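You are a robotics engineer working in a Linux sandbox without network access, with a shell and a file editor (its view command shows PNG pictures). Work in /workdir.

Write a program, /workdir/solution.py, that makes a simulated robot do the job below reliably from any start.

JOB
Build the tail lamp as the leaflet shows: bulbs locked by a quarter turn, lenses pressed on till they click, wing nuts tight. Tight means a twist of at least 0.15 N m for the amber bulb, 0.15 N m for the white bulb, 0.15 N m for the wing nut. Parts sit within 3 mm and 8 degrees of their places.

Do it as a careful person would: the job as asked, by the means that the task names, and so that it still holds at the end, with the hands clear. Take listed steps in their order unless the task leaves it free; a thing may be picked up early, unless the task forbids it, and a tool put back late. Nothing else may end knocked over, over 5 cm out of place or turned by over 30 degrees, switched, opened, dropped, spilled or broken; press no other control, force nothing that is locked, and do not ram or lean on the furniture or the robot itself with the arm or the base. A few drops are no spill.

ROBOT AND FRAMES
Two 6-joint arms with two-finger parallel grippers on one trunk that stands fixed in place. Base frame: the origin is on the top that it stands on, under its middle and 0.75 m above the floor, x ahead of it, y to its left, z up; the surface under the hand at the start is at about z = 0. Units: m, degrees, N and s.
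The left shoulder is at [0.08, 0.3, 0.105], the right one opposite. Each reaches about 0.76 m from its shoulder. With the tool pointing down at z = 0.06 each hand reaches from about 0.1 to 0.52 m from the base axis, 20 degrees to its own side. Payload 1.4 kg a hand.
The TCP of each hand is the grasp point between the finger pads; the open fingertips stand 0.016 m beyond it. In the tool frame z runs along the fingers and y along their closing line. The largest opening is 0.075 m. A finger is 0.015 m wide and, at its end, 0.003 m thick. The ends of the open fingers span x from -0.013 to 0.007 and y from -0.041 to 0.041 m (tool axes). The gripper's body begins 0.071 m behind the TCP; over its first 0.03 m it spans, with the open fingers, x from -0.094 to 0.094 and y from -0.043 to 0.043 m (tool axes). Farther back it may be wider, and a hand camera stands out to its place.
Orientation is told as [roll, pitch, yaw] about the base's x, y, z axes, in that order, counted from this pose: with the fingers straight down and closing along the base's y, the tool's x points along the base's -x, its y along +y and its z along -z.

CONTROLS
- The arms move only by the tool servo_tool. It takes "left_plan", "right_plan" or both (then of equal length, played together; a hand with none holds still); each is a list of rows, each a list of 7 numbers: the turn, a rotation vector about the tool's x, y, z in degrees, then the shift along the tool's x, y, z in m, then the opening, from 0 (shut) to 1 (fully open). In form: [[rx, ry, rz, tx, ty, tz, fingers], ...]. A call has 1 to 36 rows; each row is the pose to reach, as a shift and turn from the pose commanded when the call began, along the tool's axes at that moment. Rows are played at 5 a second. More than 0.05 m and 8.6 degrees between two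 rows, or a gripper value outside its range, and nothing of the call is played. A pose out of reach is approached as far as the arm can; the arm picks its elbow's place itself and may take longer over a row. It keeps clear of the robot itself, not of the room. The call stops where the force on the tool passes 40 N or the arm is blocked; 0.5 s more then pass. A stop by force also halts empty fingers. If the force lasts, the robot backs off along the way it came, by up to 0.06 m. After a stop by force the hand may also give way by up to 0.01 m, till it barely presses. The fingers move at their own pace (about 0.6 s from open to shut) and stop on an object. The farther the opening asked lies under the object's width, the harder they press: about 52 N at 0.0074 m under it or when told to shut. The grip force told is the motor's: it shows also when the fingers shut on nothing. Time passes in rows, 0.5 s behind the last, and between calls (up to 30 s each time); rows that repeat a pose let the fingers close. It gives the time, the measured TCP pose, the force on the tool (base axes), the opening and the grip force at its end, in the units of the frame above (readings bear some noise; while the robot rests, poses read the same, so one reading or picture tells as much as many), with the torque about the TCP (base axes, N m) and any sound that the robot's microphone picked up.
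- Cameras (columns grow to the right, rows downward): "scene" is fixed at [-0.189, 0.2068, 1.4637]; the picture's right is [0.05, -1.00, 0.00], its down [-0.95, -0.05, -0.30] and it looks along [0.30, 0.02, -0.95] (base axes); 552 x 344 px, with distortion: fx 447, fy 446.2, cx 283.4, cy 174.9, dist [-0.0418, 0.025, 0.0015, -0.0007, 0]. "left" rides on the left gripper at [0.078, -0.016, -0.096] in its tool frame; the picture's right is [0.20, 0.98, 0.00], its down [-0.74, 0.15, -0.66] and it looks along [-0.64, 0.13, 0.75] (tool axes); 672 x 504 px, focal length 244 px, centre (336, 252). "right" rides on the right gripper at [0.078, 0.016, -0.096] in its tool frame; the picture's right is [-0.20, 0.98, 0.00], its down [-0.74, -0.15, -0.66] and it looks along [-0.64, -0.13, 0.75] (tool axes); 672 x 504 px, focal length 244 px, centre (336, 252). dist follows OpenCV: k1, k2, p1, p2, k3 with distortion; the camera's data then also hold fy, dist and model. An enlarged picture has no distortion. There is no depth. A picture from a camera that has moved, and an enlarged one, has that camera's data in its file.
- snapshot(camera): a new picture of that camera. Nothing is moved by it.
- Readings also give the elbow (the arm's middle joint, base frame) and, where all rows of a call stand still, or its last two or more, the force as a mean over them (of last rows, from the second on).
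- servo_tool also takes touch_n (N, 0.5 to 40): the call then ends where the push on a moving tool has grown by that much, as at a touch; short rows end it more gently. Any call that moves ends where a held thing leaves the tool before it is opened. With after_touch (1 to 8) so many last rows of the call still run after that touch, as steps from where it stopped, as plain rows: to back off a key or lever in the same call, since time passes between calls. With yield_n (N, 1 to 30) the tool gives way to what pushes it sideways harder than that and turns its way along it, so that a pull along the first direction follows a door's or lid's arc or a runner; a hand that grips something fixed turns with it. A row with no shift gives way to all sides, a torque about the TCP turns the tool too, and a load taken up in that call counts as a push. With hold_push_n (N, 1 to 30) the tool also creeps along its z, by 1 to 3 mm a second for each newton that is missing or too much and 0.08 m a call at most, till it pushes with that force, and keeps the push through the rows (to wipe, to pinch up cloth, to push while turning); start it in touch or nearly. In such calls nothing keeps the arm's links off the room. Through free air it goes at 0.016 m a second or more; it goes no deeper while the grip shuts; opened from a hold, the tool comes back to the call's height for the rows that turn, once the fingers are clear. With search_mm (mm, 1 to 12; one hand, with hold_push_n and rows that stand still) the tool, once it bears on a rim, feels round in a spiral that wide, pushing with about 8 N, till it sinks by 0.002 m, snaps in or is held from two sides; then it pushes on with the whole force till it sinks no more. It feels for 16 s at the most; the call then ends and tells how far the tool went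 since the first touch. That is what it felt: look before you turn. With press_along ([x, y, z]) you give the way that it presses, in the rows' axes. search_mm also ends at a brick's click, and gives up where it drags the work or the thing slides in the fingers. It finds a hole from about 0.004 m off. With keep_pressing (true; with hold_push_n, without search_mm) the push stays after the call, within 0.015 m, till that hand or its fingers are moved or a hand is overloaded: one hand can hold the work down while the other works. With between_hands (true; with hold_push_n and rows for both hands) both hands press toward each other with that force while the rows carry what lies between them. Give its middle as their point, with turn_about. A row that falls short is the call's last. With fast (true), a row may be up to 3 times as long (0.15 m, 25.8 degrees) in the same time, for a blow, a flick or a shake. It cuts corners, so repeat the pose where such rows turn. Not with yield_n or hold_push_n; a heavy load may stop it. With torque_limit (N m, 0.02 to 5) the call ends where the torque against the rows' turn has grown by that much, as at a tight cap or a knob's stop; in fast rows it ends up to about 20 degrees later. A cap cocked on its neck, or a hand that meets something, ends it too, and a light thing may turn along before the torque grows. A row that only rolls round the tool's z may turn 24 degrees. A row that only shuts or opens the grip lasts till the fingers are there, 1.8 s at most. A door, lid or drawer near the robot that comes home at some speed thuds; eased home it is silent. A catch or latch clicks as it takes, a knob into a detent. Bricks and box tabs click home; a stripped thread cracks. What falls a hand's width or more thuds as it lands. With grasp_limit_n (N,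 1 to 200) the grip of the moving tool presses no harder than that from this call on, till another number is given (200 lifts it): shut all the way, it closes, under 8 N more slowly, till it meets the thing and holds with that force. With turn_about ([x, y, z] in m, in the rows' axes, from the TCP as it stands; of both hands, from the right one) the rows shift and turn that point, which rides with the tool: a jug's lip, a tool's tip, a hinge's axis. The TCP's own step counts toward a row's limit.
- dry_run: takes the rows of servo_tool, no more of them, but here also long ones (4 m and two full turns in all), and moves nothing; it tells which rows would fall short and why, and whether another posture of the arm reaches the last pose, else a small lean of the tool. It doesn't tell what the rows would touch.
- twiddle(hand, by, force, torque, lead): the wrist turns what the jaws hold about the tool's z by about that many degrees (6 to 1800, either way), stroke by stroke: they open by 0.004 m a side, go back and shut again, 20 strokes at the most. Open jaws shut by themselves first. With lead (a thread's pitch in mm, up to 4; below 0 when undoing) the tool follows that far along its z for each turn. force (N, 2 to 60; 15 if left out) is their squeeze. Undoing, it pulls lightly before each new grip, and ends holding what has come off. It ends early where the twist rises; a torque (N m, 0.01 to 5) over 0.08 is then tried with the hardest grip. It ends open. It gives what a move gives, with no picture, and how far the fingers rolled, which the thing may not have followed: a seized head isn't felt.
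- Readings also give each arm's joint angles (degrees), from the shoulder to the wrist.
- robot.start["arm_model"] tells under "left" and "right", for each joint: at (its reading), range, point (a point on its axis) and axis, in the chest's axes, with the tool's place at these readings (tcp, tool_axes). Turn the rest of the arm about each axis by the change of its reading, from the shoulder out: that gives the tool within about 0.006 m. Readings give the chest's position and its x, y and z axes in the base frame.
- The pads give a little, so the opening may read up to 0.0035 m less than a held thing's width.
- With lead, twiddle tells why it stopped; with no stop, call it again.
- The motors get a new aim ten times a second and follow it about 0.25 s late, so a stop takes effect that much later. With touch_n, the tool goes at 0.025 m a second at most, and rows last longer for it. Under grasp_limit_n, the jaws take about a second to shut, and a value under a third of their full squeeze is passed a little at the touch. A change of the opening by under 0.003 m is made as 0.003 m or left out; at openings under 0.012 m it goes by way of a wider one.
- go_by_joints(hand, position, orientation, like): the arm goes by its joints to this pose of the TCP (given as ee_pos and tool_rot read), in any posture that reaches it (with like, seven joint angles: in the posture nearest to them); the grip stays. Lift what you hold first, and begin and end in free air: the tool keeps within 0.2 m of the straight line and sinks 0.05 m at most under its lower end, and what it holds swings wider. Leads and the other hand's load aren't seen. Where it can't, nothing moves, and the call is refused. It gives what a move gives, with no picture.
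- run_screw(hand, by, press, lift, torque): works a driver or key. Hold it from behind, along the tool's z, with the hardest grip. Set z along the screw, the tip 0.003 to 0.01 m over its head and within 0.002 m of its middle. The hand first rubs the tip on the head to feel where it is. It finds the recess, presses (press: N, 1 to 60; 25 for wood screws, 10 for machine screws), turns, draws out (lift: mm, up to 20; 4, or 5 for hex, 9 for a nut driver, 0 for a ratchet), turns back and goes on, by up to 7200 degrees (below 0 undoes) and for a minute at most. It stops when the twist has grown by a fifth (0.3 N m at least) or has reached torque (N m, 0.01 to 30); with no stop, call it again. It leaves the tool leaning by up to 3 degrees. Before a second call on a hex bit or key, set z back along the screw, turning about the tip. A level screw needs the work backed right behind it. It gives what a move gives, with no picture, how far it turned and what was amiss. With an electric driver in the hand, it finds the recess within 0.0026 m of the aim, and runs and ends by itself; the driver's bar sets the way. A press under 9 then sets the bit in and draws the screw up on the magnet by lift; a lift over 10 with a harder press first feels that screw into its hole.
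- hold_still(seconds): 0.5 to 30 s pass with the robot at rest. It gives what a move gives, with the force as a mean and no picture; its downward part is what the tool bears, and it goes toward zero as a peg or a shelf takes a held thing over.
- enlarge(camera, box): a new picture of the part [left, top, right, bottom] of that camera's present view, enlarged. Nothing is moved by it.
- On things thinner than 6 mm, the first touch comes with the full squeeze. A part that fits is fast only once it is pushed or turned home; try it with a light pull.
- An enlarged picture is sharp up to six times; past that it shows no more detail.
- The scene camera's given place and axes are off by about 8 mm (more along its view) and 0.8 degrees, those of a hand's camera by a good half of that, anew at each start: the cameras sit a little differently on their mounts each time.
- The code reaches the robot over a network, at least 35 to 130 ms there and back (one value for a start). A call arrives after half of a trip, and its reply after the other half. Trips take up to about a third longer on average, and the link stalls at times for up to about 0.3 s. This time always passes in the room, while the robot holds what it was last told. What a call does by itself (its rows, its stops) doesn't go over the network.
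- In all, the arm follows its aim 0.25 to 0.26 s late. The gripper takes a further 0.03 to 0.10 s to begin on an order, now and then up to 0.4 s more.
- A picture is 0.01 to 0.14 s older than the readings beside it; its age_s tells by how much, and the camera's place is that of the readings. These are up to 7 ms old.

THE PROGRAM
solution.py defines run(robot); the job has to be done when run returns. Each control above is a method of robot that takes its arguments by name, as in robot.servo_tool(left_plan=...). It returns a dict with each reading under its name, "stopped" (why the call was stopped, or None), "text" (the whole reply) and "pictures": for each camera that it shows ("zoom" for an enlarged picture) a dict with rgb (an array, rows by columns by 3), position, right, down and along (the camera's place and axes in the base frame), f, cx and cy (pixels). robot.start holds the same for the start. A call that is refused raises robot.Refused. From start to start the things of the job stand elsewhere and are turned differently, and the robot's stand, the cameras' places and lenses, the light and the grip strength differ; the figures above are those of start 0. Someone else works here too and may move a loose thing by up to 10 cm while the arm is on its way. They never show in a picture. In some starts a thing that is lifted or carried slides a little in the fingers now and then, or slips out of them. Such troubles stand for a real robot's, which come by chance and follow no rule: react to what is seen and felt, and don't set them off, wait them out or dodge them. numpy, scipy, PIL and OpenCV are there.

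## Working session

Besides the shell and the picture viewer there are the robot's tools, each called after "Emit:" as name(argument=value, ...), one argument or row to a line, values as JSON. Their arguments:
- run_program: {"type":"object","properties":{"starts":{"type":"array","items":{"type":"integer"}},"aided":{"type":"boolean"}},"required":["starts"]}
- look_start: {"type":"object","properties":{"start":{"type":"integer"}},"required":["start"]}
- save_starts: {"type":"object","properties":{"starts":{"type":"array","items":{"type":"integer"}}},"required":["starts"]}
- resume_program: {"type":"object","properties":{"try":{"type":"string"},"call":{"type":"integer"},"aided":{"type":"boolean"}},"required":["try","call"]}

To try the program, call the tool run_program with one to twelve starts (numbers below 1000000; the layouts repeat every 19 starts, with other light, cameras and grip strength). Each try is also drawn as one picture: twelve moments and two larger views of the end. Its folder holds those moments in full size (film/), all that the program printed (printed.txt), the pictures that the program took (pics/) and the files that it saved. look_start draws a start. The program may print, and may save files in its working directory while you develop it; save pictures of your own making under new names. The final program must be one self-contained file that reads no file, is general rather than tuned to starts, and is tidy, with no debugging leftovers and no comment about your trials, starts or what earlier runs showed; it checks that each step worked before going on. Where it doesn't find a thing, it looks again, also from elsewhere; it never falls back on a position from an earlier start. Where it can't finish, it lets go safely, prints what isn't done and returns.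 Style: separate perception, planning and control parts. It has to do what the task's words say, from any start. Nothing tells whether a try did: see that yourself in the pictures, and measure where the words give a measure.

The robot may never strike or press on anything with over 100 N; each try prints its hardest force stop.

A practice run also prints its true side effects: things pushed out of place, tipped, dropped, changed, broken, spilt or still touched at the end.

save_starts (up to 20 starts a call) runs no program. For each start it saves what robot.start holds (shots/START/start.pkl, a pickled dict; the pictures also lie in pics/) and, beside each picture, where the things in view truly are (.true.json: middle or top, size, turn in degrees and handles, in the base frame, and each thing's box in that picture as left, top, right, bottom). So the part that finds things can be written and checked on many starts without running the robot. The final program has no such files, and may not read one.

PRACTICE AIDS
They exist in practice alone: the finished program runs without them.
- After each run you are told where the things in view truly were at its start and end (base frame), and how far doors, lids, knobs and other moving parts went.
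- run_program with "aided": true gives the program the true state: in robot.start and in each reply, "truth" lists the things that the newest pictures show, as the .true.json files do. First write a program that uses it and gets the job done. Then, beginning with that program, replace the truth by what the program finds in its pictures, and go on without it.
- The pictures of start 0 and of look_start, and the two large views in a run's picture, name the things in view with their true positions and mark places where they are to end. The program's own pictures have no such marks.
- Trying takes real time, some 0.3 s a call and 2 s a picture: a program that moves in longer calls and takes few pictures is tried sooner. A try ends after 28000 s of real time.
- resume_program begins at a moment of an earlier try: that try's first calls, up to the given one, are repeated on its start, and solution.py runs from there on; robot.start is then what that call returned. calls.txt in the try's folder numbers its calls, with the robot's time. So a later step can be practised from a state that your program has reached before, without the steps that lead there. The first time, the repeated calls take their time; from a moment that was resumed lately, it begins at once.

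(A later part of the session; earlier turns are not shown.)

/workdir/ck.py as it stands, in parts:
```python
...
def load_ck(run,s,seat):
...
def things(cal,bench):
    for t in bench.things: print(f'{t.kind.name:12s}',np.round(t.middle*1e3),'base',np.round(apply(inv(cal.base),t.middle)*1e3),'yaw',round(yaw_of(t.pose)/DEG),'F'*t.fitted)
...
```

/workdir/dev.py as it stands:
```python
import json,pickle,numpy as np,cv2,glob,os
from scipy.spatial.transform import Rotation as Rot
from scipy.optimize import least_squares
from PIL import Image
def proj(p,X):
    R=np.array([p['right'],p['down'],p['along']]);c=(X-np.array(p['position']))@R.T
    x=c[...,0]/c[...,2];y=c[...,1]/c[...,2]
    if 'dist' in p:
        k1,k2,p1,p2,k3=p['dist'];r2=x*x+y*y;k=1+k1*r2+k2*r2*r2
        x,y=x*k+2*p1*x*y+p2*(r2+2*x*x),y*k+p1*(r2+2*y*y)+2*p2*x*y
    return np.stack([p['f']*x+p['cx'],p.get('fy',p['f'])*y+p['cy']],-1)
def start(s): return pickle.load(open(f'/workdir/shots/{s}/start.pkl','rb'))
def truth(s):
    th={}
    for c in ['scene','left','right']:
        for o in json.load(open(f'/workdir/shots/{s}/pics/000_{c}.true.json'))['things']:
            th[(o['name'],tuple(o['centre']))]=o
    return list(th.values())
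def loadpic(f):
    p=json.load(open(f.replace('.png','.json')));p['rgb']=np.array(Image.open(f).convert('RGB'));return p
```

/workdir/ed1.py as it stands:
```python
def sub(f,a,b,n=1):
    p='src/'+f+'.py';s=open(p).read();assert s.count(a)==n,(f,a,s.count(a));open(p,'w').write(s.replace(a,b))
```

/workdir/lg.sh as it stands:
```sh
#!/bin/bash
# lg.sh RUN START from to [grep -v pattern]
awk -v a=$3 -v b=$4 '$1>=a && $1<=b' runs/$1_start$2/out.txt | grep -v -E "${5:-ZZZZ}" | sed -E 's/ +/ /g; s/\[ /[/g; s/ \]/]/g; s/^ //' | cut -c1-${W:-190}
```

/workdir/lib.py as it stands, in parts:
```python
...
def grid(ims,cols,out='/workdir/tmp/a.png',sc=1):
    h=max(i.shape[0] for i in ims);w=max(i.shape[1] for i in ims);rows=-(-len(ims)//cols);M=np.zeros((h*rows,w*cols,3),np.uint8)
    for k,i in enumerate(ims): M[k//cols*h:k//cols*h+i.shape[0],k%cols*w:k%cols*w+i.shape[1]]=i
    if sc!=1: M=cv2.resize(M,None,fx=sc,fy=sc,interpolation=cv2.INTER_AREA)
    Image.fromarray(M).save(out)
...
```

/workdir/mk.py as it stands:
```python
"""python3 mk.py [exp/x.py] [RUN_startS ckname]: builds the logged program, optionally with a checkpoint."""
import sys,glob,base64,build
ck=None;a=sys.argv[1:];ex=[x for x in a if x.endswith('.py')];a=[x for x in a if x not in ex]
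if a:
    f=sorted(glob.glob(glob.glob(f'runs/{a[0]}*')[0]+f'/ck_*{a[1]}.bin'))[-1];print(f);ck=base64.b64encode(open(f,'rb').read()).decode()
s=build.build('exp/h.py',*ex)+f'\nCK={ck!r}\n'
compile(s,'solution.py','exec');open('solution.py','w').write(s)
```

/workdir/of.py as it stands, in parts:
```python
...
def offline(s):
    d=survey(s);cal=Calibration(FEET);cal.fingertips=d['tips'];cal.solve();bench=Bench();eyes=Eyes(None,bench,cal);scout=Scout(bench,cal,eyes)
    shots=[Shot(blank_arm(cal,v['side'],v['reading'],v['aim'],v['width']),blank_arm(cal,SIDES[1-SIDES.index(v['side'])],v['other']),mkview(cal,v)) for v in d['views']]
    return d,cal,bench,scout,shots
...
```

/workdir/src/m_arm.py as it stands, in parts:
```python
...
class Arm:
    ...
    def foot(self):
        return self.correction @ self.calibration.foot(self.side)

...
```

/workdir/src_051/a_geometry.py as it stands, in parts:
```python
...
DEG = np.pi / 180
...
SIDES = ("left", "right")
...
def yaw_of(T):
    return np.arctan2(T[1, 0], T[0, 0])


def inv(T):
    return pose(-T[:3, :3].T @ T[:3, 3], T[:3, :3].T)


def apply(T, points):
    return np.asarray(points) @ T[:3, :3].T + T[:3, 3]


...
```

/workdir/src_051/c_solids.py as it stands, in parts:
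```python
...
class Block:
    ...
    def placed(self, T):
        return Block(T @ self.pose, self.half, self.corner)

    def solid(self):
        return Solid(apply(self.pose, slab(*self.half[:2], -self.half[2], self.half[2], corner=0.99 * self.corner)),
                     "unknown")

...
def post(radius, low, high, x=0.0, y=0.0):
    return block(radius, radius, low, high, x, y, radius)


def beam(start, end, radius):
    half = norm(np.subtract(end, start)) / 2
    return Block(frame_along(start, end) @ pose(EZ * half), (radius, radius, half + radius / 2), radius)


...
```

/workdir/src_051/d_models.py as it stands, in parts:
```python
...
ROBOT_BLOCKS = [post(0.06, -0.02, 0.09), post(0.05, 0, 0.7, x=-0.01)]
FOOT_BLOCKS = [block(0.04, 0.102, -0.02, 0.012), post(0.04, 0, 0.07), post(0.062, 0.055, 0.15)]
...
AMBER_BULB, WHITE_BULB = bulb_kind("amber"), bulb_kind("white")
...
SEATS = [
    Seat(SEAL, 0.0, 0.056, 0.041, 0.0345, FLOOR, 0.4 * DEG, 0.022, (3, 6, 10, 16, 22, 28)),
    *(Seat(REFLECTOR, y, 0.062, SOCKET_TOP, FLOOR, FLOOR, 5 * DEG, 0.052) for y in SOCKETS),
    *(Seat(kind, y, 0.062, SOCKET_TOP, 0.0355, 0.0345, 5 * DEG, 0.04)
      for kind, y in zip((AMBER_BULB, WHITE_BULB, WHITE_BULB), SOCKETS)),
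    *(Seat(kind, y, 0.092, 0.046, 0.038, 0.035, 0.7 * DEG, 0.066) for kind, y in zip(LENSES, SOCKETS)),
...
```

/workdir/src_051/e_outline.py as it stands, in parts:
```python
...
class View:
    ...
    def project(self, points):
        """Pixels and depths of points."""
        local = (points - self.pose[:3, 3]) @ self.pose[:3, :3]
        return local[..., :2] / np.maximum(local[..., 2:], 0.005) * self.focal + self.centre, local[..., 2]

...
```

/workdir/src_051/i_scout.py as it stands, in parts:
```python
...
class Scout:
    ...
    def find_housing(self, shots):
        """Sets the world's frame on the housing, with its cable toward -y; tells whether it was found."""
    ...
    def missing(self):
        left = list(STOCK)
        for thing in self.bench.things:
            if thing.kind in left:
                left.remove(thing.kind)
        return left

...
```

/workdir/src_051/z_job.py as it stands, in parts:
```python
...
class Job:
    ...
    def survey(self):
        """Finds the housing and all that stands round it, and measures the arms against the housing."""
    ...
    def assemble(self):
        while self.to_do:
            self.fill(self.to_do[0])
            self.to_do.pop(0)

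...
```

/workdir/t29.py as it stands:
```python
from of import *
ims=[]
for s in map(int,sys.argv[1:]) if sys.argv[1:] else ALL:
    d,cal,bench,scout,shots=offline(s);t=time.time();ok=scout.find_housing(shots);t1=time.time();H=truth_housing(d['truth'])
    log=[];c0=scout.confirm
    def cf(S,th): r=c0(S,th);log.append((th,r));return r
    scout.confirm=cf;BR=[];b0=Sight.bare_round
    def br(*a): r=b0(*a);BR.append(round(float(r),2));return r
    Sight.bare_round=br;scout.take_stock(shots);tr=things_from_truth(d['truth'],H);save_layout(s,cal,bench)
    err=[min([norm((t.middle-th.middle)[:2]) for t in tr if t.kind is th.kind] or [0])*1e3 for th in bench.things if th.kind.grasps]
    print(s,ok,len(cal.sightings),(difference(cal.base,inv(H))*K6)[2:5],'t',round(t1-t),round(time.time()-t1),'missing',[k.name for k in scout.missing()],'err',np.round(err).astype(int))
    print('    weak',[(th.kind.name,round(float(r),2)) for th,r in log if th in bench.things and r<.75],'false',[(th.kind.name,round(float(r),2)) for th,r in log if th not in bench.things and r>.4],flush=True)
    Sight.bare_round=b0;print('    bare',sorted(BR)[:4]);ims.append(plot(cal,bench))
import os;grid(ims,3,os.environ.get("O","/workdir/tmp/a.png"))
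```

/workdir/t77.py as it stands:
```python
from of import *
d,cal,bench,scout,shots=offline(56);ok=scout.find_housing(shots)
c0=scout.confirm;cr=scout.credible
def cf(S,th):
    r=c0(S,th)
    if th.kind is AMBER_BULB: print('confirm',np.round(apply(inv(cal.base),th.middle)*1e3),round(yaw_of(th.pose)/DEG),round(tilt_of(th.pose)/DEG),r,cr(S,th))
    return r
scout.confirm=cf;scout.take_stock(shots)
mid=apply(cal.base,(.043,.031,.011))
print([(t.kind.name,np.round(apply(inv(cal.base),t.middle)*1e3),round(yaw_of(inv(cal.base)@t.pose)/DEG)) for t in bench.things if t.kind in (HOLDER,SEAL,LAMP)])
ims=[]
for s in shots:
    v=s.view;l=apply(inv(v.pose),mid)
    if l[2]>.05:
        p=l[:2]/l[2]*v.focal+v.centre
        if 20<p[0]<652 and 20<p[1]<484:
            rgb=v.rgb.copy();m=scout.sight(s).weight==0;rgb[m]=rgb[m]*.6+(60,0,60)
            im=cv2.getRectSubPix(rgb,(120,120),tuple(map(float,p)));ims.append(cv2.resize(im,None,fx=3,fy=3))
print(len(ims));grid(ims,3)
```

View /workdir/tmp/a.png

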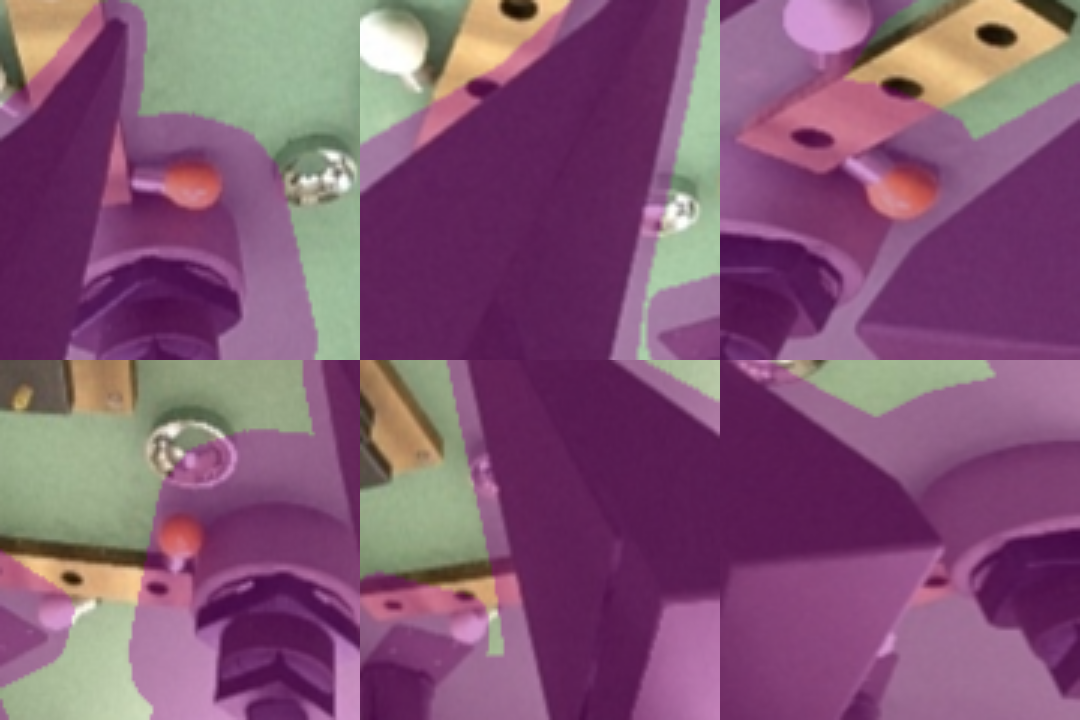

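```bash
cd /workdir && cat > t78.py <<'EOF'
from ck import *
for s in (89,91,92,93,95,96,97,98,99,100):
    o=[]
    for seat in (0,12):
        cal,bench,arms,pl=load_ck('051',s,seat);T=inv(cal.base);o+=[np.round(T[:2,3]*1e3,1),round(yaw_of(T)/DEG,1)]
    print(s,*o,np.round(np.sqrt(np.diag(cal.covariance))[40:42]*1e3,1))
cal,bench,arms,pl=load_ck('052',56,0);T=inv(cal.base);print(T[:2,3],yaw_of(T)/DEG,np.round(np.sqrt(np.diag(cal.covariance))[40:42]*1e3,1));things(cal,bench)
EOF
python3 t78.py; cat src/b_kinematics.py src/c_solids.py
```

```text
89 [ 323.8 -115.3] 0.5 [ 323.3 -115.4] 0.5 [0.4 0.3]
91 [339.6  63.9] -3.0 [339.1  62.4] -3.2 [0.4 0.3]
92 [ 331.7 -120.7] 0.0 [ 331.6 -120.9] -0.0 [0.5 0.3]
93 [332.4 -19.1] -0.8 [332.3 -18.4] -1.0 [0.4 0.3]
95 [331.4 278.7] 0.2 [331.4 278.4] 0.2 [1.3 0.3]
96 [327.4 -21.8] -0.5 [326.6 -22.2] -0.5 [0.4 0.3]
97 [317.6 -17.3] 0.6 [317.4 -17.9] 0.6 [0.4 0.3]
98 [331.7  81. ] -0.1 [331.5  81. ] -0.2 [0.5 0.3]
99 [329.9  77. ] 0.1 [329.6  75.1] 0.1 [0.6 0.3]
100 [335.5  84.4] 0.7 [335.7  83.8] 0.7 [0.6 0.3]
[ 0.27 -0.1 ] 44.605761760864446 [0.9 0.7]
housing      [15. -5. 23.] base [283. -91.  23.] yaw 0 
leaflet      [275.   4. 132.] base [462.  98. 132.] yaw 0 
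guard        [ 118. -138.   32.] base [ 450. -114.   32.] yaw 177 
bulb holder  [ -3. 297.   8.] base [ 59. 111.   8.] yaw 0 
seal rest    [125. 115.   6.] base [277.  71.   6.] yaw 0 
seal         [125. 114.  14.] base [278.  70.  14.] yaw 0 
amber lens   [-132. -283.   25.] base [ 374. -393.   25.] yaw 14 
red lens     [  82. -342.   25.] base [ 568. -284.   25.] yaw 62 
white lens   [   9. -240.   25.] base [ 444. -263.   25.] yaw 72 
reflector    [ -73. -204.    7.] base [ 360. -295.    7.] yaw 0 
reflector    [-136.   70.    7.] base [ 123. -145.    7.] yaw 0 
reflector    [-75. 177.   7.] base [ 91. -25.   7.] yaw 0 
white bulb   [  5. 333.  11.] base [ 39. 143.  11.] yaw 30 
white bulb   [126. 270.  11.] base [169. 182.  11.] yaw 138 
wing nut     [-105. -113.    7.] base [ 274. -252.    7.] yaw -134 
wing nut     [-205.  -37.    6.] base [ 149. -268.    6.] yaw -153 


# ======================================================================================
# The arms' kinematics
# ======================================================================================

SHOULDER = np.array([0.02, 0.0, 0.105])
UPPER_ARM = np.array([0.0, 0.0, 0.264])
FOREARM = np.array([0.245, 0.0, 0.06])
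WRIST = np.array([0.0, 0.0, -0.074])
TOOL = np.array([0.044, 0.0, 0.1662])
JOINT_LOW = np.array([-148, -88, 2, -88, -88, -118]) * DEG
JOINT_HIGH = np.array([148, 118, 175, 88, 88, 118]) * DEG
JOINT_SIGN = {"left": np.array([-1, 1, 1, 1, 1, -1]), "right": np.array([1, 1, 1, 1, -1, 1])}
JOINT_ZERO = np.array([0, 0, 0, 0, 90, 0])
MOUNT = {
    "left": pose((0.0781, -0.0164, -0.096), rot(EZ * -11.7 * DEG) @ rot(EY * -41.05 * DEG) @ rot(EZ * 90 * DEG)),
    "right": pose((0.0781, 0.016, -0.0955), rot(EZ * 11.7 * DEG) @ rot(EY * -41.05 * DEG) @ rot(EZ * 90 * DEG)),
}


def chain(q):
    """Tool poses, joint points and joint axes for joint angles q (..., 6), in the frame of the arm's foot."""
    q = np.asarray(q, float)
    swing = axis_turns(2, q[..., 0])
    upper = swing @ axis_turns(1, q[..., 1])
    fore = upper @ axis_turns(1, q[..., 2] - np.pi / 2)
    hand = fore @ axis_turns(1, q[..., 3] - np.pi / 2)
    tool = hand @ axis_turns(0, q[..., 4]) @ TOOL_DOWN @ axis_turns(2, q[..., 5])
    shoulder = swing @ SHOULDER
    elbow = shoulder + upper @ UPPER_ARM
    bend = elbow + fore @ FOREARM
    wrist = bend + hand @ WRIST
    T = np.zeros(q.shape[:-1] + (4, 4))
    T[..., :3, :3], T[..., :3, 3], T[..., 3, 3] = tool, wrist + tool @ TOOL, 1
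    across = swing[..., 1]
    points = np.stack([0 * shoulder, shoulder, elbow, bend, wrist, wrist], -2)
    axes = np.stack([swing[..., 2], across, across, across, hand[..., 0], tool[..., 2]], -2)
    return T, points, axes


def solve_chain(T):
    """Joint angles (..., 6) for tool poses in the frame of the arm's foot; NaN where too far."""
    wrist = T[..., :3, 3] - T[..., :3, :3] @ TOOL
    swing = np.arctan2(wrist[..., 1], wrist[..., 0])
    M = axis_turns(2, -swing) @ T[..., :3, :3] @ TOOL_DOWN
    pitch = np.arctan2(M[..., 0, 2], M[..., 2, 2])
    lean = -np.arcsin(np.clip(M[..., 1, 2], -1, 1))
    roll = -np.arctan2(M[..., 1, 0], M[..., 1, 1])
    r = norm(wrist[..., :2]) - SHOULDER[0] - WRIST[2] * np.sin(pitch)
    z = wrist[..., 2] - SHOULDER[2] - WRIST[2] * np.cos(pitch)
    a, b = UPPER_ARM[2], norm(FOREARM)
    cosine = (r * r + z * z - a * a - b * b) / (2 * a * b)
    fold = np.arccos(np.where(np.abs(cosine) < 1, cosine, np.nan))
    shoulder = np.arctan2(r, z) - np.arctan2(b * np.sin(fold), a + b * np.cos(fold))
    elbow = fold + np.arctan2(FOREARM[2], FOREARM[0])
    return np.stack([swing, shoulder, elbow, pitch + np.pi - shoulder - elbow, lean, roll], -1)


def joint_room(q):
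    """How far joint angles are from the nearest end of a range; negative beyond it or out of reach."""
    return np.nan_to_num(np.minimum(q - JOINT_LOW, JOINT_HIGH - q).min(-1), nan=-1.0)


def jacobian(q, point=None):
    """Turn and shift (6 x 6) of a point riding with the tool per radian of each joint, in the foot's frame."""
    T, points, axes = chain(q)
    at = T[:3, 3] if point is None else apply(T, point)
    return np.vstack([axes.T, np.cross(axes, at - points).T])


# ======================================================================================
# Solids: convex pieces for the pictures, blocks and balls for keeping clear
# ======================================================================================

COLOURS = {
    "table": (125, 160, 125), "wood": (175, 130, 85), "dark": (72, 66, 66), "brass": (125, 100, 40),
    "yellow": (235, 190, 50), "white": (230, 225, 210), "amber": (230, 125, 25), "red": (160, 25, 25),
    "rubber": (175, 172, 165), "steel": (190, 185, 175), "finger": (58, 56, 54), "paper": (235, 222, 200),
    "frosted": (160, 180, 155), "unknown": (128, 128, 128),
}
MATERIAL = {name: index for index, name in enumerate(COLOURS)}
VARIED = [MATERIAL[name] for name in ("brass", "steel", "paper", "unknown")]


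class Solid:
    """The convex hull of some points. Only the outlines of traced solids are sought in pictures."""

    def __init__(self, points, material, traced=True):
        hull = ConvexHull(points)
        self.points = np.asarray(points, float)
        self.planes = np.unique(np.round(hull.equations, 6), axis=0).astype(np.float32)
        self.centre = (self.points.min(0) + self.points.max(0)) / 2
        self.radius = norm(self.points - self.centre).max()
        self.material, self.traced = MATERIAL[material], traced

    def depth_along(self, origin, rays):
        """Where each ray enters the solid, in lengths of the ray; infinite for a miss."""
        height = self.planes[:, :3] @ origin + self.planes[:, 3]
        slope = rays @ self.planes[:, :3].T
        at = -height / np.where(np.abs(slope) < 1e-9, 1e-9, slope)
        enter = np.where(slope <= -1e-9, at, -np.inf).max(1)
        leave = np.where(slope > -1e-9, at, np.inf).min(1)
        return np.where((enter < leave) & (enter > 0), enter, np.inf)


class Rim:
    """A round edge of a shiny part. It hides nothing, and shows where its face (outward, upward) is toward the eye."""

    radius, material, traced = 0.0, MATERIAL["steel"], True

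    def __init__(self, radius, height, face=(0, 1), y=0.0):
        self.points = lathe([(radius, height)], y=y, sides=48)
        self.centre = self.points.mean(0)
        self.faces = face[0] * unit(self.points - self.centre) + face[1] * EZ


def prism(outline, low, high):
    return np.array([(x, y, z) for z in (low, high) for x, y in outline])


def slab(half_x, half_y, low, high, x=0.0, y=0.0, corner=0.0):
    turns = np.array([0, 30, 60, 90] if corner else [0]) * DEG
    return prism([(x + i * (half_x - corner + corner * np.cos(a)), y + j * (half_y - corner + corner * np.sin(a)))
                  for i in (-1, 1) for j in (-1, 1) for a in turns], low, high)


def bevelled(half_x, half_y, low, high, bevel=MM):
    return np.vstack([slab(half_x, half_y - bevel, low + bevel, high - bevel),
                      slab(half_x - bevel, half_y, low + bevel, high - bevel),
                      slab(half_x - bevel, half_y - bevel, low, high)])


def lathe(profile, x=0.0, y=0.0, sides=24):
    """Rings of (radius, height) round an upright axis."""
    turns = np.arange(sides) * 2 * np.pi / sides
    ring = np.c_[np.cos(turns), np.sin(turns)] * (1 + (np.pi / sides) ** 2 / 3)
    return np.vstack([np.c_[ring * radius + (x, y), np.full(sides, z)] for radius, z in profile])


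def frame_along(start, end):
    """A pose at start whose z points to end."""
    z = unit(np.subtract(end, start, dtype=float))
    x = unit(np.cross(EY if abs(z[1]) < 0.9 else EZ, z))
    return pose(start, np.c_[x, np.cross(z, x), z])


def rod(start, end, radius):
    length = norm(np.subtract(end, start))
    return apply(frame_along(start, end), lathe([(radius, 0), (radius, length)], sides=10))


@dataclass
class Block:
    """A box whose upright edges may be rounded, as far as to a cylinder."""
    pose: np.ndarray
    half: tuple
    corner: float = 0.0

    def placed(self, T):
        return Block(T @ self.pose, self.half, self.corner)

    def solid(self):
        return Solid(apply(self.pose, slab(*self.half[:2], -self.half[2], self.half[2], corner=0.99 * self.corner)),
                     "unknown")

    def distance(self, points):
        beyond = np.abs((points - self.pose[:3, 3]) @ self.pose[:3, :3]) - self.half
        x, y = beyond[..., 0] + self.corner, beyond[..., 1] + self.corner
        aside = np.hypot(np.maximum(x, 0), np.maximum(y, 0)) + np.minimum(np.maximum(x, y), 0) - self.corner
        above = beyond[..., 2]
        return np.hypot(np.maximum(aside, 0), np.maximum(above, 0)) + np.minimum(np.maximum(aside, above), 0)


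class Patch:
    """Cells of a grid on the table on which something of a certain height stands."""

    def __init__(self, cells, low, cell, height):
        self.aside, self.low, self.cell, self.height = distance_transform_edt(~cells, cell) - cell / 2, low, cell, height
        self.pose, self.half = np.eye(4), (10.0, 10.0, height)

    def distance(self, points):
        at = np.clip(np.round((points[..., :2] - self.low) / self.cell).astype(int), 0, np.array(self.aside.shape) - 1)
        return np.hypot(np.maximum(self.aside[at[..., 0], at[..., 1]], 0), np.maximum(points[..., 2] - self.height, 0))


def block(half_x, half_y, low, high, x=0.0, y=0.0, corner=0.0):
    return Block(pose((x, y, (low + high) / 2)), (half_x, half_y, (high - low) / 2), corner)


def post(radius, low, high, x=0.0, y=0.0):
    return block(radius, radius, low, high, x, y, radius)


def beam(start, end, radius):
    half = norm(np.subtract(end, start)) / 2
    return Block(frame_along(start, end) @ pose(EZ * half), (radius, radius, half + radius / 2), radius)


def beads(start, end, radius, pitch):
    """Balls (x, y, z, radius) in a row."""
    count = int(np.ceil(norm(np.subtract(end, start)) / pitch)) + 1
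    return np.c_[np.linspace(start, end, count), np.full(count, radius)]
```

```bash
cd /workdir && cat > t79.py <<'EOF'
from of import *
d,cal,bench,scout,shots=offline(56);ok=scout.find_housing(shots)
B=[post(0.045,0,0.036),post(0.036,0.036,0.075),beam((0,0,.075),(-0.39*.6,0,.675),.024)]
ims=[]
for s in shots:
    v=s.view;l=apply(inv(v.pose),apply(cal.base,(0,0,.05)))
    if l[2]>.05:
        p=l[:2]/l[2]*v.focal+v.centre
        if 20<p[0]<652 and 20<p[1]<484:
            im=cv2.resize(v.rgb,None,fx=2,fy=2)
            for b in B:
                P,z=v.project(apply(cal.base,b.solid().points));cv2.polylines(im,[np.int32(cv2.convexHull(np.float32(P))*2+.5)],True,(255,0,0),1)
            ims.append(cv2.getRectSubPix(im,(400,400),tuple(map(float,p*2))))
print(len(ims));grid(ims,3)
EOF
python3 t79.py
```

```text
6
```

View /workdir/tmp/a.png

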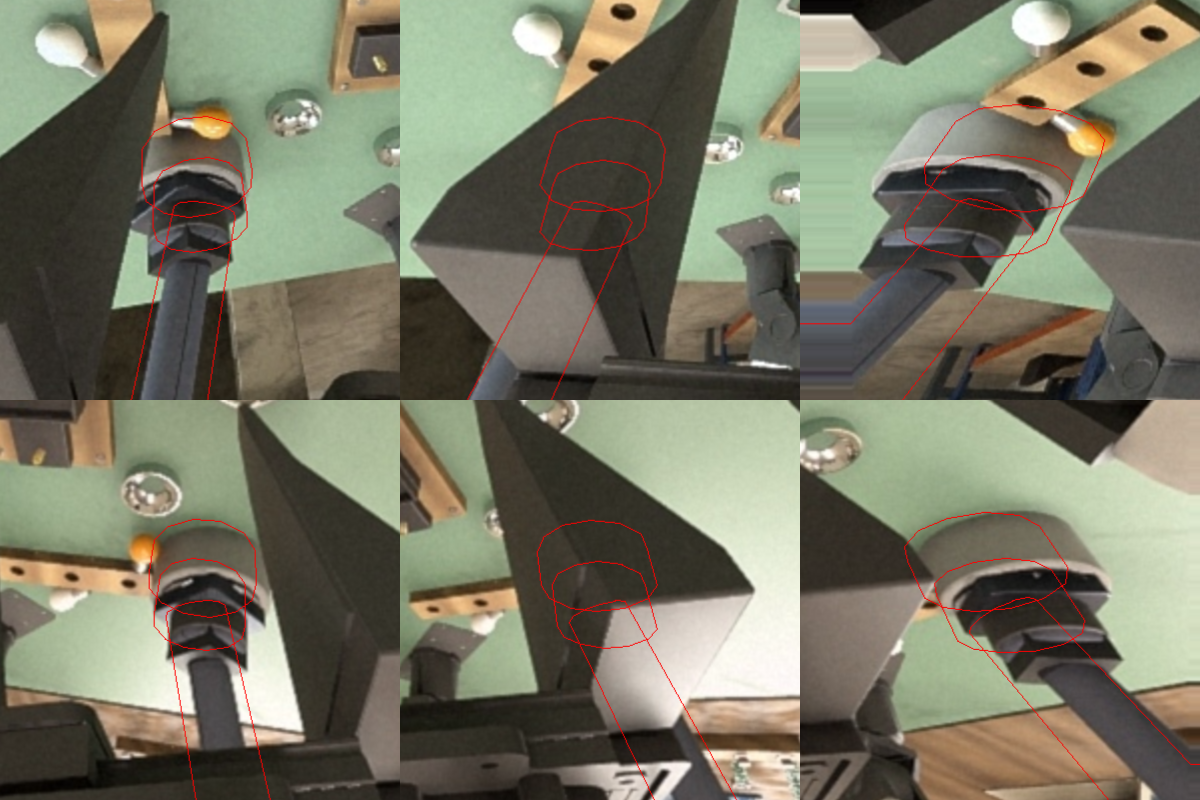

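```bash
cd /workdir && python3 - <<'EOF'
from ed1 import sub
sub('d_models','ROBOT_BLOCKS = [post(0.06, -0.02, 0.09), post(0.05, 0, 0.7, x=-0.01)]','TRUNK_BLOCK = post(0.052, -0.02, 0.7, x=-0.012)')
sub('f_calibration','''        return ([piece.placed(self.base) for piece in ROBOT_BLOCKS]
                + [piece.placed(self.foot(side)) for side in SIDES for piece in FOOT_BLOCKS])''','''        return [TRUNK_BLOCK.placed(self.base)] + [piece.placed(self.foot(side)) for side in SIDES for piece in FOOT_BLOCKS]''')
EOF
cat lib.py | head -20; python3 t77.py; (timeout 560 python3 t29.py 0 20 2 22 23 24 6 26 27 > tmp/o1.txt &  O=/workdir/tmp/b.png timeout 560 python3 t29.py 9 29 30 12 13 33 34 35 36 > tmp/o2.txt; wait); cat tmp/o1.txt tmp/o2.txt | cut -c1-190
```

```text
import glob,pickle,json,time,sys
for _f in sorted(glob.glob('/workdir/src/*.py')): exec(compile(open(_f).read(),_f,'exec'))
from dev import start,truth,loadpic
from PIL import Image
np.set_printoptions(precision=2,suppress=True,linewidth=170)
K6=np.array([57.3]*3+[1e3]*3)
def draw(view,T,solids,scene=(),sc=1.5,reach=4,im=None):
    if im is None: im=cv2.resize(view.rgb.astype(np.uint8),None,fx=sc,fy=sc,interpolation=cv2.INTER_CUBIC)
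    o=Outline(view,T,solids,scene,4)
    if len(o.points):
        d,w=o.edges(reach)
        for p,e,t in zip(o.pixels,d,w):
            q=(p+.5)*sc-.5
            cv2.circle(im,(int(q[0]*4),int(q[1]*4)),4,(0,0,255) if t>.3 and abs(e)<1.5 else (255,0,0),-1,shift=2)
    return im
def grid(ims,cols,out='/workdir/tmp/a.png',sc=1):
    h=max(i.shape[0] for i in ims);w=max(i.shape[1] for i in ims);rows=-(-len(ims)//cols);M=np.zeros((h*rows,w*cols,3),np.uint8)
    for k,i in enumerate(ims): M[k//cols*h:k//cols*h+i.shape[0],k%cols*w:k%cols*w+i.shape[1]]=i
    if sc!=1: M=cv2.resize(M,None,fx=sc,fy=sc,interpolation=cv2.INTER_AREA)
    Image.fromarray(M).save(out)
confirm [59. 31. 11.] -110 80 0.07291666666666666 True
confirm [ 152. -257.   11.] 30 80 0.13575757575757574 True
confirm [ 271. -240.   11.] 50 80 0.11904761904761904 True
confirm [167. 181.  11.] 140 80 0.1606060606060606 True
confirm [ 36. 139.  11.] -140 80 0.02817460317460317 True
confirm [ 646. -446.   11.] 130 80 0.21978021978021978 True
[('housing', array([282., -89.,  23.]), 45), ('bulb holder', array([ 58., 110.,   8.]), 45), ('seal', array([276.,  72.,  14.]), 45)]
6
0 True 11 [ 0.17 -1.31  2.54] t 4 17 missing [] err [1 2 0 2 1 0 0 0 1 0 0 0 0]
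    weak [] false []
    bare [0.78, 0.9, 0.96, 0.98]
20 True 13 [ 0.43  2.56 -1.55] t 4 16 missing [] err [1 2 1 2 1 1 2 0 1 1 1 0 1]
    weak [('seal rest', 0.73)] false []
    bare [0.75, 0.82, 0.82, 0.86]
2 True 14 [-0.55 12.05  0.42] t 6 15 missing [] err [1 2 1 1 1 0 1 1 1 1 2 1 1]
    weak [] false []
    bare [0.79, 0.85, 0.96, 0.98]
22 True 12 [-0.12 -3.4  -1.  ] t 4 19 missing [] err [4 2 3 6 2 0 1 1 1 1 1 1 2]
    weak [('reflector', 0.74)] false [('reflector', 0.74), ('reflector', 0.7), ('reflector', 0.7)]
    bare [0.3, 0.35, 0.64, 0.69]
23 True 12 [0.14 1.16 4.65] t 6 20 missing [] err [1 2 3 7 6 1 1 1 1 1 1 1 5]
    weak [('white lens', 0.75), ('reflector', 0.71)] false [('reflector', 0.43)]
    bare [0.01, 0.01, 0.03, 0.35]
24 True 11 [ -1.69 -11.09  21.36] t 4 16 missing [] err [19 14 22 23 18 17 17 19 17 16 16 20 19]
    weak [] false []
    bare [0.84, 0.87, 0.92, 0.94]
6 True 11 [ 0.9  -4.16 15.1 ] t 3 14 missing [] err [17 16 15 20 16 17 13 18 14 16 14 14 12]
    weak [] false []
    bare [0.91, 0.96, 0.97, 0.98]
26 True 11 [-0.71 13.7   1.38] t 4 16 missing [] err [2 2 2 2 2 1 1 1 1 2 1 2 0]
    weak [] false []
    bare [0.73, 0.75, 0.75, 0.96]
27 True 13 [-0.9   5.02 -0.38] t 5 15 missing [] err [2 2 3 2 1 2 3 1 3 2 3 2 2]
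    weak [] false []
    bare [0.84, 0.89, 0.91, 0.93]
9 True 12 [-0.85  6.9   1.8 ] t 4 17 missing [] err [1 2 1 2 1 1 1 1 1 2 2 1 0]
    weak [] false []
    bare [0.91, 0.99, 1.0, 1.0]
29 True 13 [ 0.66 -6.47 -2.29] t 4 15 missing [] err [1 1 0 1 1 0 2 1 2 1 1 1 1]
    weak [] false []
    bare [0.93, 0.97, 0.97, 0.98]
30 True 12 [-0.32  5.16  0.63] t 4 15 missing [] err [2 1 3 3 0 1 1 1 1 1 1 1 1]
    weak [] false []
    bare [0.73, 0.88, 0.95, 0.97]
12 True 11 [ 0.73 10.71 -0.66] t 4 20 missing [] err [3 2 1 1 1 0 1 0 1 1 1 1 1]
    weak [('reflector', 0.74), ('reflector', 0.73)] false [('reflector', 0.73), ('reflector', 0.46), ('reflector', 0.46)]
    bare [0.89, 0.97, 0.97, 0.98]
13 True 11 [-0.35  6.29 -2.96] t 4 18 missing [] err [1 2 1 2 1 1 1 2 3 3 2 1 0]
    weak [('seal rest', 0.73), ('reflector', 0.72)] false [('reflector', 0.41)]
    bare [0.56, 0.6, 0.7, 0.94]
33 True 13 [-0.29  6.9   0.74] t 4 15 missing [] err [1 3 2 3 1 2 3 1 1 0 2 1 1]
    weak [] false []
    bare [0.67, 0.89, 0.9, 0.96]
34 True 12 [ 3.14 -6.47 -0.76] t 6 18 missing [] err [2 1 3 2 3 1 1 2 1 0 1 0 1]
    weak [] false [('leaflet', 0.44), ('leaflet', 0.49), ('leaflet', 0.67)]
    bare [0.64, 0.82, 0.93, 0.95]
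35 True 11 [ 0.02 -1.83  0.16] t 4 17 missing [] err [1 2 1 1 0 1 1 1 1 2 1 1 1]
    weak [('reflector', 0.74)] false [('reflector', 0.45), ('reflector', 0.41)]
    bare [0.43, 0.43, 0.55, 0.9]
36 True 13 [ 0.76 -3.21 -5.72] t 4 20 missing [] err [2 4 2 3 1 2 1 3 4 4 4 1 2]
    weak [('seal rest', 0.69), ('wing nut', 0.72)] false [('wing nut', 0.47), ('wing nut', 0.48), ('wing nut', 0.42)]
    bare [0.27, 0.36, 0.42, 0.68]
```

```bash
cd /workdir && for r in 040 044 046; do python3 sm.py $r 56 | cut -c1-700; grep -E ">> fill|STOPPED" runs/${r}_start56/out.txt | cut -c1-60 | tr '\n' ';'; echo; done; ls exp; cat exp/n1.py; cat build.py
```

```text
56(L18) [0@73] 73:come_down:no free way was found 111:press_seal:no free way was found 115:press_seal:no free way was found 119:press_seal:no free way was found 123:press_seal:no free way was found 127:press_seal:no free way was found 131:press_seal:no free way was found 135:press_seal:no free way was found 139:press_seal:no free way was found 143:press_seal:no free way was found STOPPED no free way was found END 149 536.3s rss350 real892
  73  119.7 >> fill seal y0.0; 143  488.1 STOPPED no free way was found;
56 no log

56(L18) [survey] 93shove 97<<servo_tool left hand out of reach, approached as far as the arm can: row 19 (row 19: the arm would meet the 97:come_down:the arm could not follow 110shove 217shove 229shove 240search wing nut[-27 320shove END 334 740.7s rss350 real672

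base.py
d1.py
d2.py
d3.py
e1.py
e2.py
e3.py
e4.py
h.py
init_truth.py
kin.py
n1.py
n2.py
n3.py
p1.py
rs.py
s1.py
truthmap.py
v1.py
x0.py
x1.py
y0.py
y1.py
y10.py
y11.py
y2.py
y3.py
y4.py
y5.py
y6.py
y7.py
y8.py
y9.py
def experiment(job):
    job.survey();job.to_do=SEATS[10:];job.assemble();print('BUILT')
_st=Planner.stroke
def stroke(s,part,w):
    a,t=_st(s,part,w);P('   plan',a.side,(len(t)-1)*7.5,'tilt',np.round(np.arccos(-t[[0,len(t)//2,-1],2,2])/DEG),'yaw',round(yaw_of(part.pose)/DEG),'z',round(part.pose[2,3]*1e3,1));return a,t
Planner.stroke=stroke
_rl=Arm.relax
def relax(a): state(a,'pre-relax');_rl(a)
Arm.relax=relax
import glob,sys
src=''.join(open(f).read() for f in sorted(glob.glob('/workdir/src/*.py')))
def build(*extra):
    return src+''.join('\n\n'+open('/workdir/'+e).read() for e in extra)
if __name__=='__main__':
    open('/workdir/solution.py','w').write(build(*sys.argv[1:]));compile(build(*sys.argv[1:]),'solution.py','exec')grep: runs/044_start56/out.txt: No such file or directory
```

```bash
cd /workdir && cat > exp/k1.py <<'EOF'
def experiment(job):
    job.survey();print([k.name for k in job.scout.missing()])
    job.to_do=[s for s in SEATS if s.kind is not AMBER_BULB];job.assemble();print('REST BUILT')
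EOF
python3 mk.py exp/k1.py
```

```text
(no output)
```

Emit:
run_program(
  starts=[56,94,113,132],
)

```text
start 56: the program ran to its end; ended at 843 s after 499 calls; force stops 0; side effects: none; picture: runs/053_start56/film.png
truly, at the start (base frame, m): lens seal middle [0.29, 0.071, 0.014], turned -45.0 degrees; reflector middle [0.103, -0.027, 0.007], turned -141.0 degrees; reflector middle [0.375, -0.294, 0.007], turned 154.0 degrees; reflector middle [0.137, -0.146, 0.007], turned 48.0 degrees; wire guard middle [0.464, -0.113, 0.032], turned -48.0 degrees; amber bulb middle [0.055, 0.031, 0.011], turned -135.0 degrees; white bulb middle [0.053, 0.14, 0.011], turned -163.0 degrees; white bulb middle [0.187, 0.184, 0.011], turned 61.0 degrees; amber lens middle [0.39, -0.393, 0.026], turned 59.0 degrees; red lens middle [0.584, -0.282, 0.026], turned -162.0 degrees; white lens middle [0.46, -0.262, 0.026], turned -153.0 degrees; wing nut middle [0.164, -0.27, 0.007], turned -108.0 degrees; wing nut middle [0.289, -0.253, 0.007], turned -90.0 degrees; tail lamp leaflet middle [0.47, 0.094, 0.133], turned -45.0 degrees
truly, at the end (base frame, m): lens seal middle [0.282, -0.099, 0.034], turned -45.0 degrees; reflector middle [0.327, -0.143, 0.039], turned 144.0 degrees; reflector middle [0.239, -0.056, 0.039], turned -130.0 degrees; reflector middle [0.283, -0.099, 0.039], turned -12.0 degrees; wire guard middle [0.464, -0.113, 0.032], turned -48.0 degrees; amber bulb middle [0.055, 0.031, 0.011], turned -135.0 degrees; white bulb middle [0.015, 0.101, 0.011], turned -160.0 degrees; white bulb middle [0.283, -0.099, 0.057], turned 120.0 degrees; amber lens middle [0.39, -0.393, 0.026], turned 59.0 degrees; red lens middle [0.584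, -0.282, 0.026], turned -162.0 degrees; white lens middle [0.46, -0.262, 0.026], turned -153.0 degrees; wing nut middle [0.164, -0.27, 0.007], turned -108.0 degrees; wing nut middle [0.289, -0.253, 0.007], turned -90.0 degrees
['amber bulb']
STOPPED no way was found to bring the white bulb to its place 7

start 94: the program ran to its end; ended at 690 s after 397 calls; force stops 0; side effects: none; picture: runs/053_start94/film.png
truly, at the start (base frame, m): lens seal middle [0.29, 0.071, 0.014], turned -45.0 degrees; reflector middle [0.103, -0.027, 0.007], turned -141.0 degrees; reflector middle [0.375, -0.294, 0.007], turned 154.0 degrees; wire guard middle [0.464, -0.113, 0.032], turned -48.0 degrees; amber bulb middle [0.055, 0.031, 0.011], turned -135.0 degrees; white bulb middle [0.053, 0.14, 0.011], turned -163.0 degrees; white bulb middle [0.187, 0.184, 0.011], turned 61.0 degrees; amber lens middle [0.39, -0.393, 0.026], turned 59.0 degrees; red lens middle [0.584, -0.282, 0.026], turned -162.0 degrees; white lens middle [0.46, -0.262, 0.026], turned -153.0 degrees; wing nut middle [0.164, -0.27, 0.007], turned -108.0 degrees; wing nut middle [0.289, -0.253, 0.007], turned -90.0 degrees; tail lamp leaflet middle [0.47, 0.102, 0.133], turned -46.0 degrees; slider block middle [0.675, -0.449, 0.009], turned -45.0 degrees; slider block middle [0.718, -0.407, 0.009], turned -45.0 degrees; rubber boot middle [0.693, -0.58, 0.025], turned -45.0 degrees
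truly, at the end (base frame, m): lens seal middle [0.282, -0.099, 0.034], turned -45.0 degrees; reflector middle [0.045, -0.075, 0.007], turned -141.0 degrees; reflector middle [0.239, -0.055, 0.039], turned -130.0 degrees; reflector middle [0.283, -0.099, 0.039], turned -12.0 degrees; wire guard middle [0.464, -0.113, 0.032], turned -48.0 degrees; amber bulb middle [0.055, 0.031, 0.011], turned -135.0 degrees; white bulb middle [0.053, 0.14, 0.011], turned -163.0 degrees; white bulb middle [0.187, 0.184, 0.011], turned 61.0 degrees; amber lens middle [0.39, -0.393, 0.026], turned 59.0 degrees; red lens middle [0.584, -0.282, 0.026], turned -162.0 degrees; white lens middle [0.46, -0.262, 0.026], turned -153.0 degrees; wing nut middle [0.164, -0.27, 0.007], turned -108.0 degrees; wing nut middle [0.289, -0.253, 0.007], turned -90.0 degrees; pressure plate middle [-0.375, 0.467, 0.01], turned -45.0 degrees
['amber bulb']
STOPPED no way was found to bring the reflector to its place 9

start 113: the simulator could not run this start; take another

start 132: the simulator could not run this start; take another
```

```bash
cd /workdir; python3 sm.py 053 56 94 | cut -c1-600; W=210 ./lg.sh 053 94 195 400 'fit|ST|settle|sink|push|line_up|goes_in|look_for|review' | head -50
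```

```text
56(L18) [6@344] 353shove 365search_everywhere w 428search_everywhere w 492:fill:no way was found to bring the white bulb to its place STOPPED no way was found to bring the white bulb to its place END 499 842.7s rss358 real811
94(L18) [4@194] 208:come_down:the reflector is not where it was 222search reflector[-7 243search_everywhere r 317search_everywhere r 391:fill:no way was found to bring the reflector to its place STOPPED no way was found to bring the reflector to its place END 397 689.9s rss350 real626
197 278.8 next_move -> HOP reflector[-75 178 7] left g2 final=True cost 2.3 to [0. 0. 135. 0. -62. 34.] q [-82. 40. 79. 76. -3. -6.]
197 278.8 >> examine reflector[-75 178 7] left HOP reflector[-75 178 7] left g2 final=True cost 2.3 to [0. 0. 135. 0. -62. 34.] q [-82. 40. 79. 76. -3. -6.]
205 301.2 next_move -> HOP reflector[-76 177 7] left g0 final=False cost 7.0 to [-0. -0. -120. 6. 216. 0.] q [-83. 25. 98. 57. -1. -8.]
205 301.2 >> perform HOP reflector[-76 177 7] left g0 final=False cost 7.0 to [-0. -0. -120. 6. 216. 0.] q [-83. 25. 98. 57. -1. -8.] reflector y-0.062
208 309.2 !! come_down the reflector is not where it was
208 309.2 !! perform the reflector is not where it was
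208 309.2 >> recover reflector y-0.062
214 317.0 back_off left -> None
214 317.0 next_move -> HOP reflector[-76 177 7] right g5 final=False cost 8.3 to [0. 0. 45. 6. 216. 0.] q [66. -7. 140. 28. 39. -62.]
214 317.0 >> examine reflector[-76 177 7] right HOP reflector[-76 177 7] right g5 final=False cost 8.3 to [0. 0. 45. 6. 216. 0.] q [66. -7. 140. 28. 39. -62.]
222 338.8 >> search reflector[-76 177 7]
227 350.9 search -> True
227 350.9 next_move -> None
227 350.9 >> examine reflector[-148 185 7] left None
235 377.6 next_move -> None
235 377.6 >> examine reflector[-150 184 7] right None
243 402.7 next_move -> None
243 402.7 >> search_everywhere reflector
302 483.8 search_everywhere -> True
302 483.8 next_move -> None
302 483.8 >> examine reflector[-150 185 7] left None
309 513.8 next_move -> None
309 513.8 >> examine reflector[-151 184 7] right None
317 539.7 next_move -> None
317 539.7 >> search_everywhere reflector
377 621.9 search_everywhere -> True
377 621.9 next_move -> None
377 621.9 >> examine reflector[-150 185 7] left None
383 649.9 next_move -> None
383 649.9 >> examine reflector[-151 183 7] right None
391 675.4 next_move -> None
391 675.4 !! fill no way was found to bring the reflector to its place
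392 679.2 back_off right -> None
396 688.6 back_off left -> None
397 689.9 END rss 350 real 626 cpu 106 {'snapshot': [96.0, 68.0, 0.0], 'go_by_joints': [23.0, 14.0, 25.0], 'servo_tool': [231.0, 408.0, 665.0], 'enlarge': [47.0, 32.0, 0.0]}
```

```bash
cd /workdir && W=210 ./lg.sh 053 56 320 500 'fit|ST|settle|sink|push|line_up|goes_in|look_for|review' | head -40; ls runs/053_start56/ck* runs/053_start94/ck* | tr '\n' ' '
```

```text
325 508.5 close_on right white bulb[0 0 59] . 30 -> None
326 514.0 << servo_tool stopped in row 16 (right hand): the torque grew by the amount asked; the commanded pose is now the measured one
329 518.1 stroke white bulb[0 0 58] white bulb y0.0 2.356 -> (right False)
335 529.1 close_on right white bulb[0 0 58] . 30 -> None
336 530.4 << servo_tool stopped in row 3 (right hand): the torque grew by the amount asked; the commanded pose is now the measured one
339 535.7 resists right white bulb[0 0 58] -> True
342 540.4 stroke white bulb[0 0 58] white bulb y0.0 2.356 -> (right True)
344 540.4 inspect right white bulb[0 0 58] 0.0015 -> [-0.3 0.3 113.4 0.3 -0.4 34.7]
344 540.4 CHECKPOINT seat6 rss 347
344 540.4 >> fill white bulb y-0.062
344 540.4 next_move -> SHOVE white bulb[6 333 11] left [-0.97 0.26 0.] q [-64. -16. 145. 58. -30. 73.]
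344 540.4 >> examine white bulb[6 333 11] left SHOVE white bulb[6 333 11] left [-0.97 0.26 0.] q [-64. -16. 145. 58. -30. 73.]
353 567.0 next_move -> SHOVE white bulb[8 326 11] left [-1. 0. 0.] q [-67. -26. 150. 58. -1. -81.]
353 567.0 >> perform SHOVE white bulb[8 326 11] left [-1. 0. 0.] q [-67. -26. 150. 58. -1. -81.] white bulb y-0.062
359 584.5 come_down left white bulb[8 330 11] [46.6 173.9 0. 41.3 326. 20.] 0 0.04266 -> None
362 592.7 shove SHOVE white bulb[-40 330 11] left [-1. 0. 0.] q [-67. -26. 150. 57. -1. -81.] -> None
362 592.7 next_move -> SHOVE white bulb[-40 330 11] left [-0.97 0.26 0.] q [-75. -34. 157. 45. -9. -90.]
362 592.7 >> examine white bulb[-40 330 11] left SHOVE white bulb[-40 330 11] left [-0.97 0.26 0.] q [-75. -34. 157. 45. -9. -90.]
365 597.7 next_move -> None
365 597.7 >> examine white bulb[-47 330 11] right None
365 597.7 next_move -> None
365 597.7 >> search_everywhere white bulb
422 681.0 search_everywhere -> True
422 681.0 next_move -> None
422 681.0 >> examine white bulb[-49 329 11] left None
428 706.8 next_move -> None
428 706.8 >> examine white bulb[-49 325 11] right None
428 706.8 next_move -> None
428 706.8 >> search_everywhere white bulb
486 792.0 search_everywhere -> True
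486 792.0 next_move -> None
486 792.0 >> examine white bulb[-48 329 11] left None
492 819.0 next_move -> None
492 819.0 >> examine white bulb[-49 325 11] right None
492 819.0 next_move -> None
492 819.0 !! fill no way was found to bring the white bulb to its place
493 829.2 back_off left -> None
498 841.4 back_off right -> None
499 842.7 END rss 358 real 811 cpu 119 {'snapshot': [93.0, 79.0, 0.0], 'go_by_joints': [22.0, 14.0, 23.0], 'servo_tool': [314.0, 551.0, 820.0], 'enlarge': [70.0, 53.0, 0.0]}
runs/053_start56/ck_0086_seat1.bin runs/053_start56/ck_0127_seat2.bin runs/053_start56/ck_0160_seat3.bin runs/053_start56/ck_0188_seat4.bin runs/053_start56/ck_0254_seat5.bin runs/053_start56/ck_0344_seat6.bin runs/053_start94/ck_0086_seat1.bin runs/053_start94/ck_0127_seat2.bin runs/053_start94/ck_0161_seat3.bin runs/053_start94/ck_0194_seat4.bin 
```

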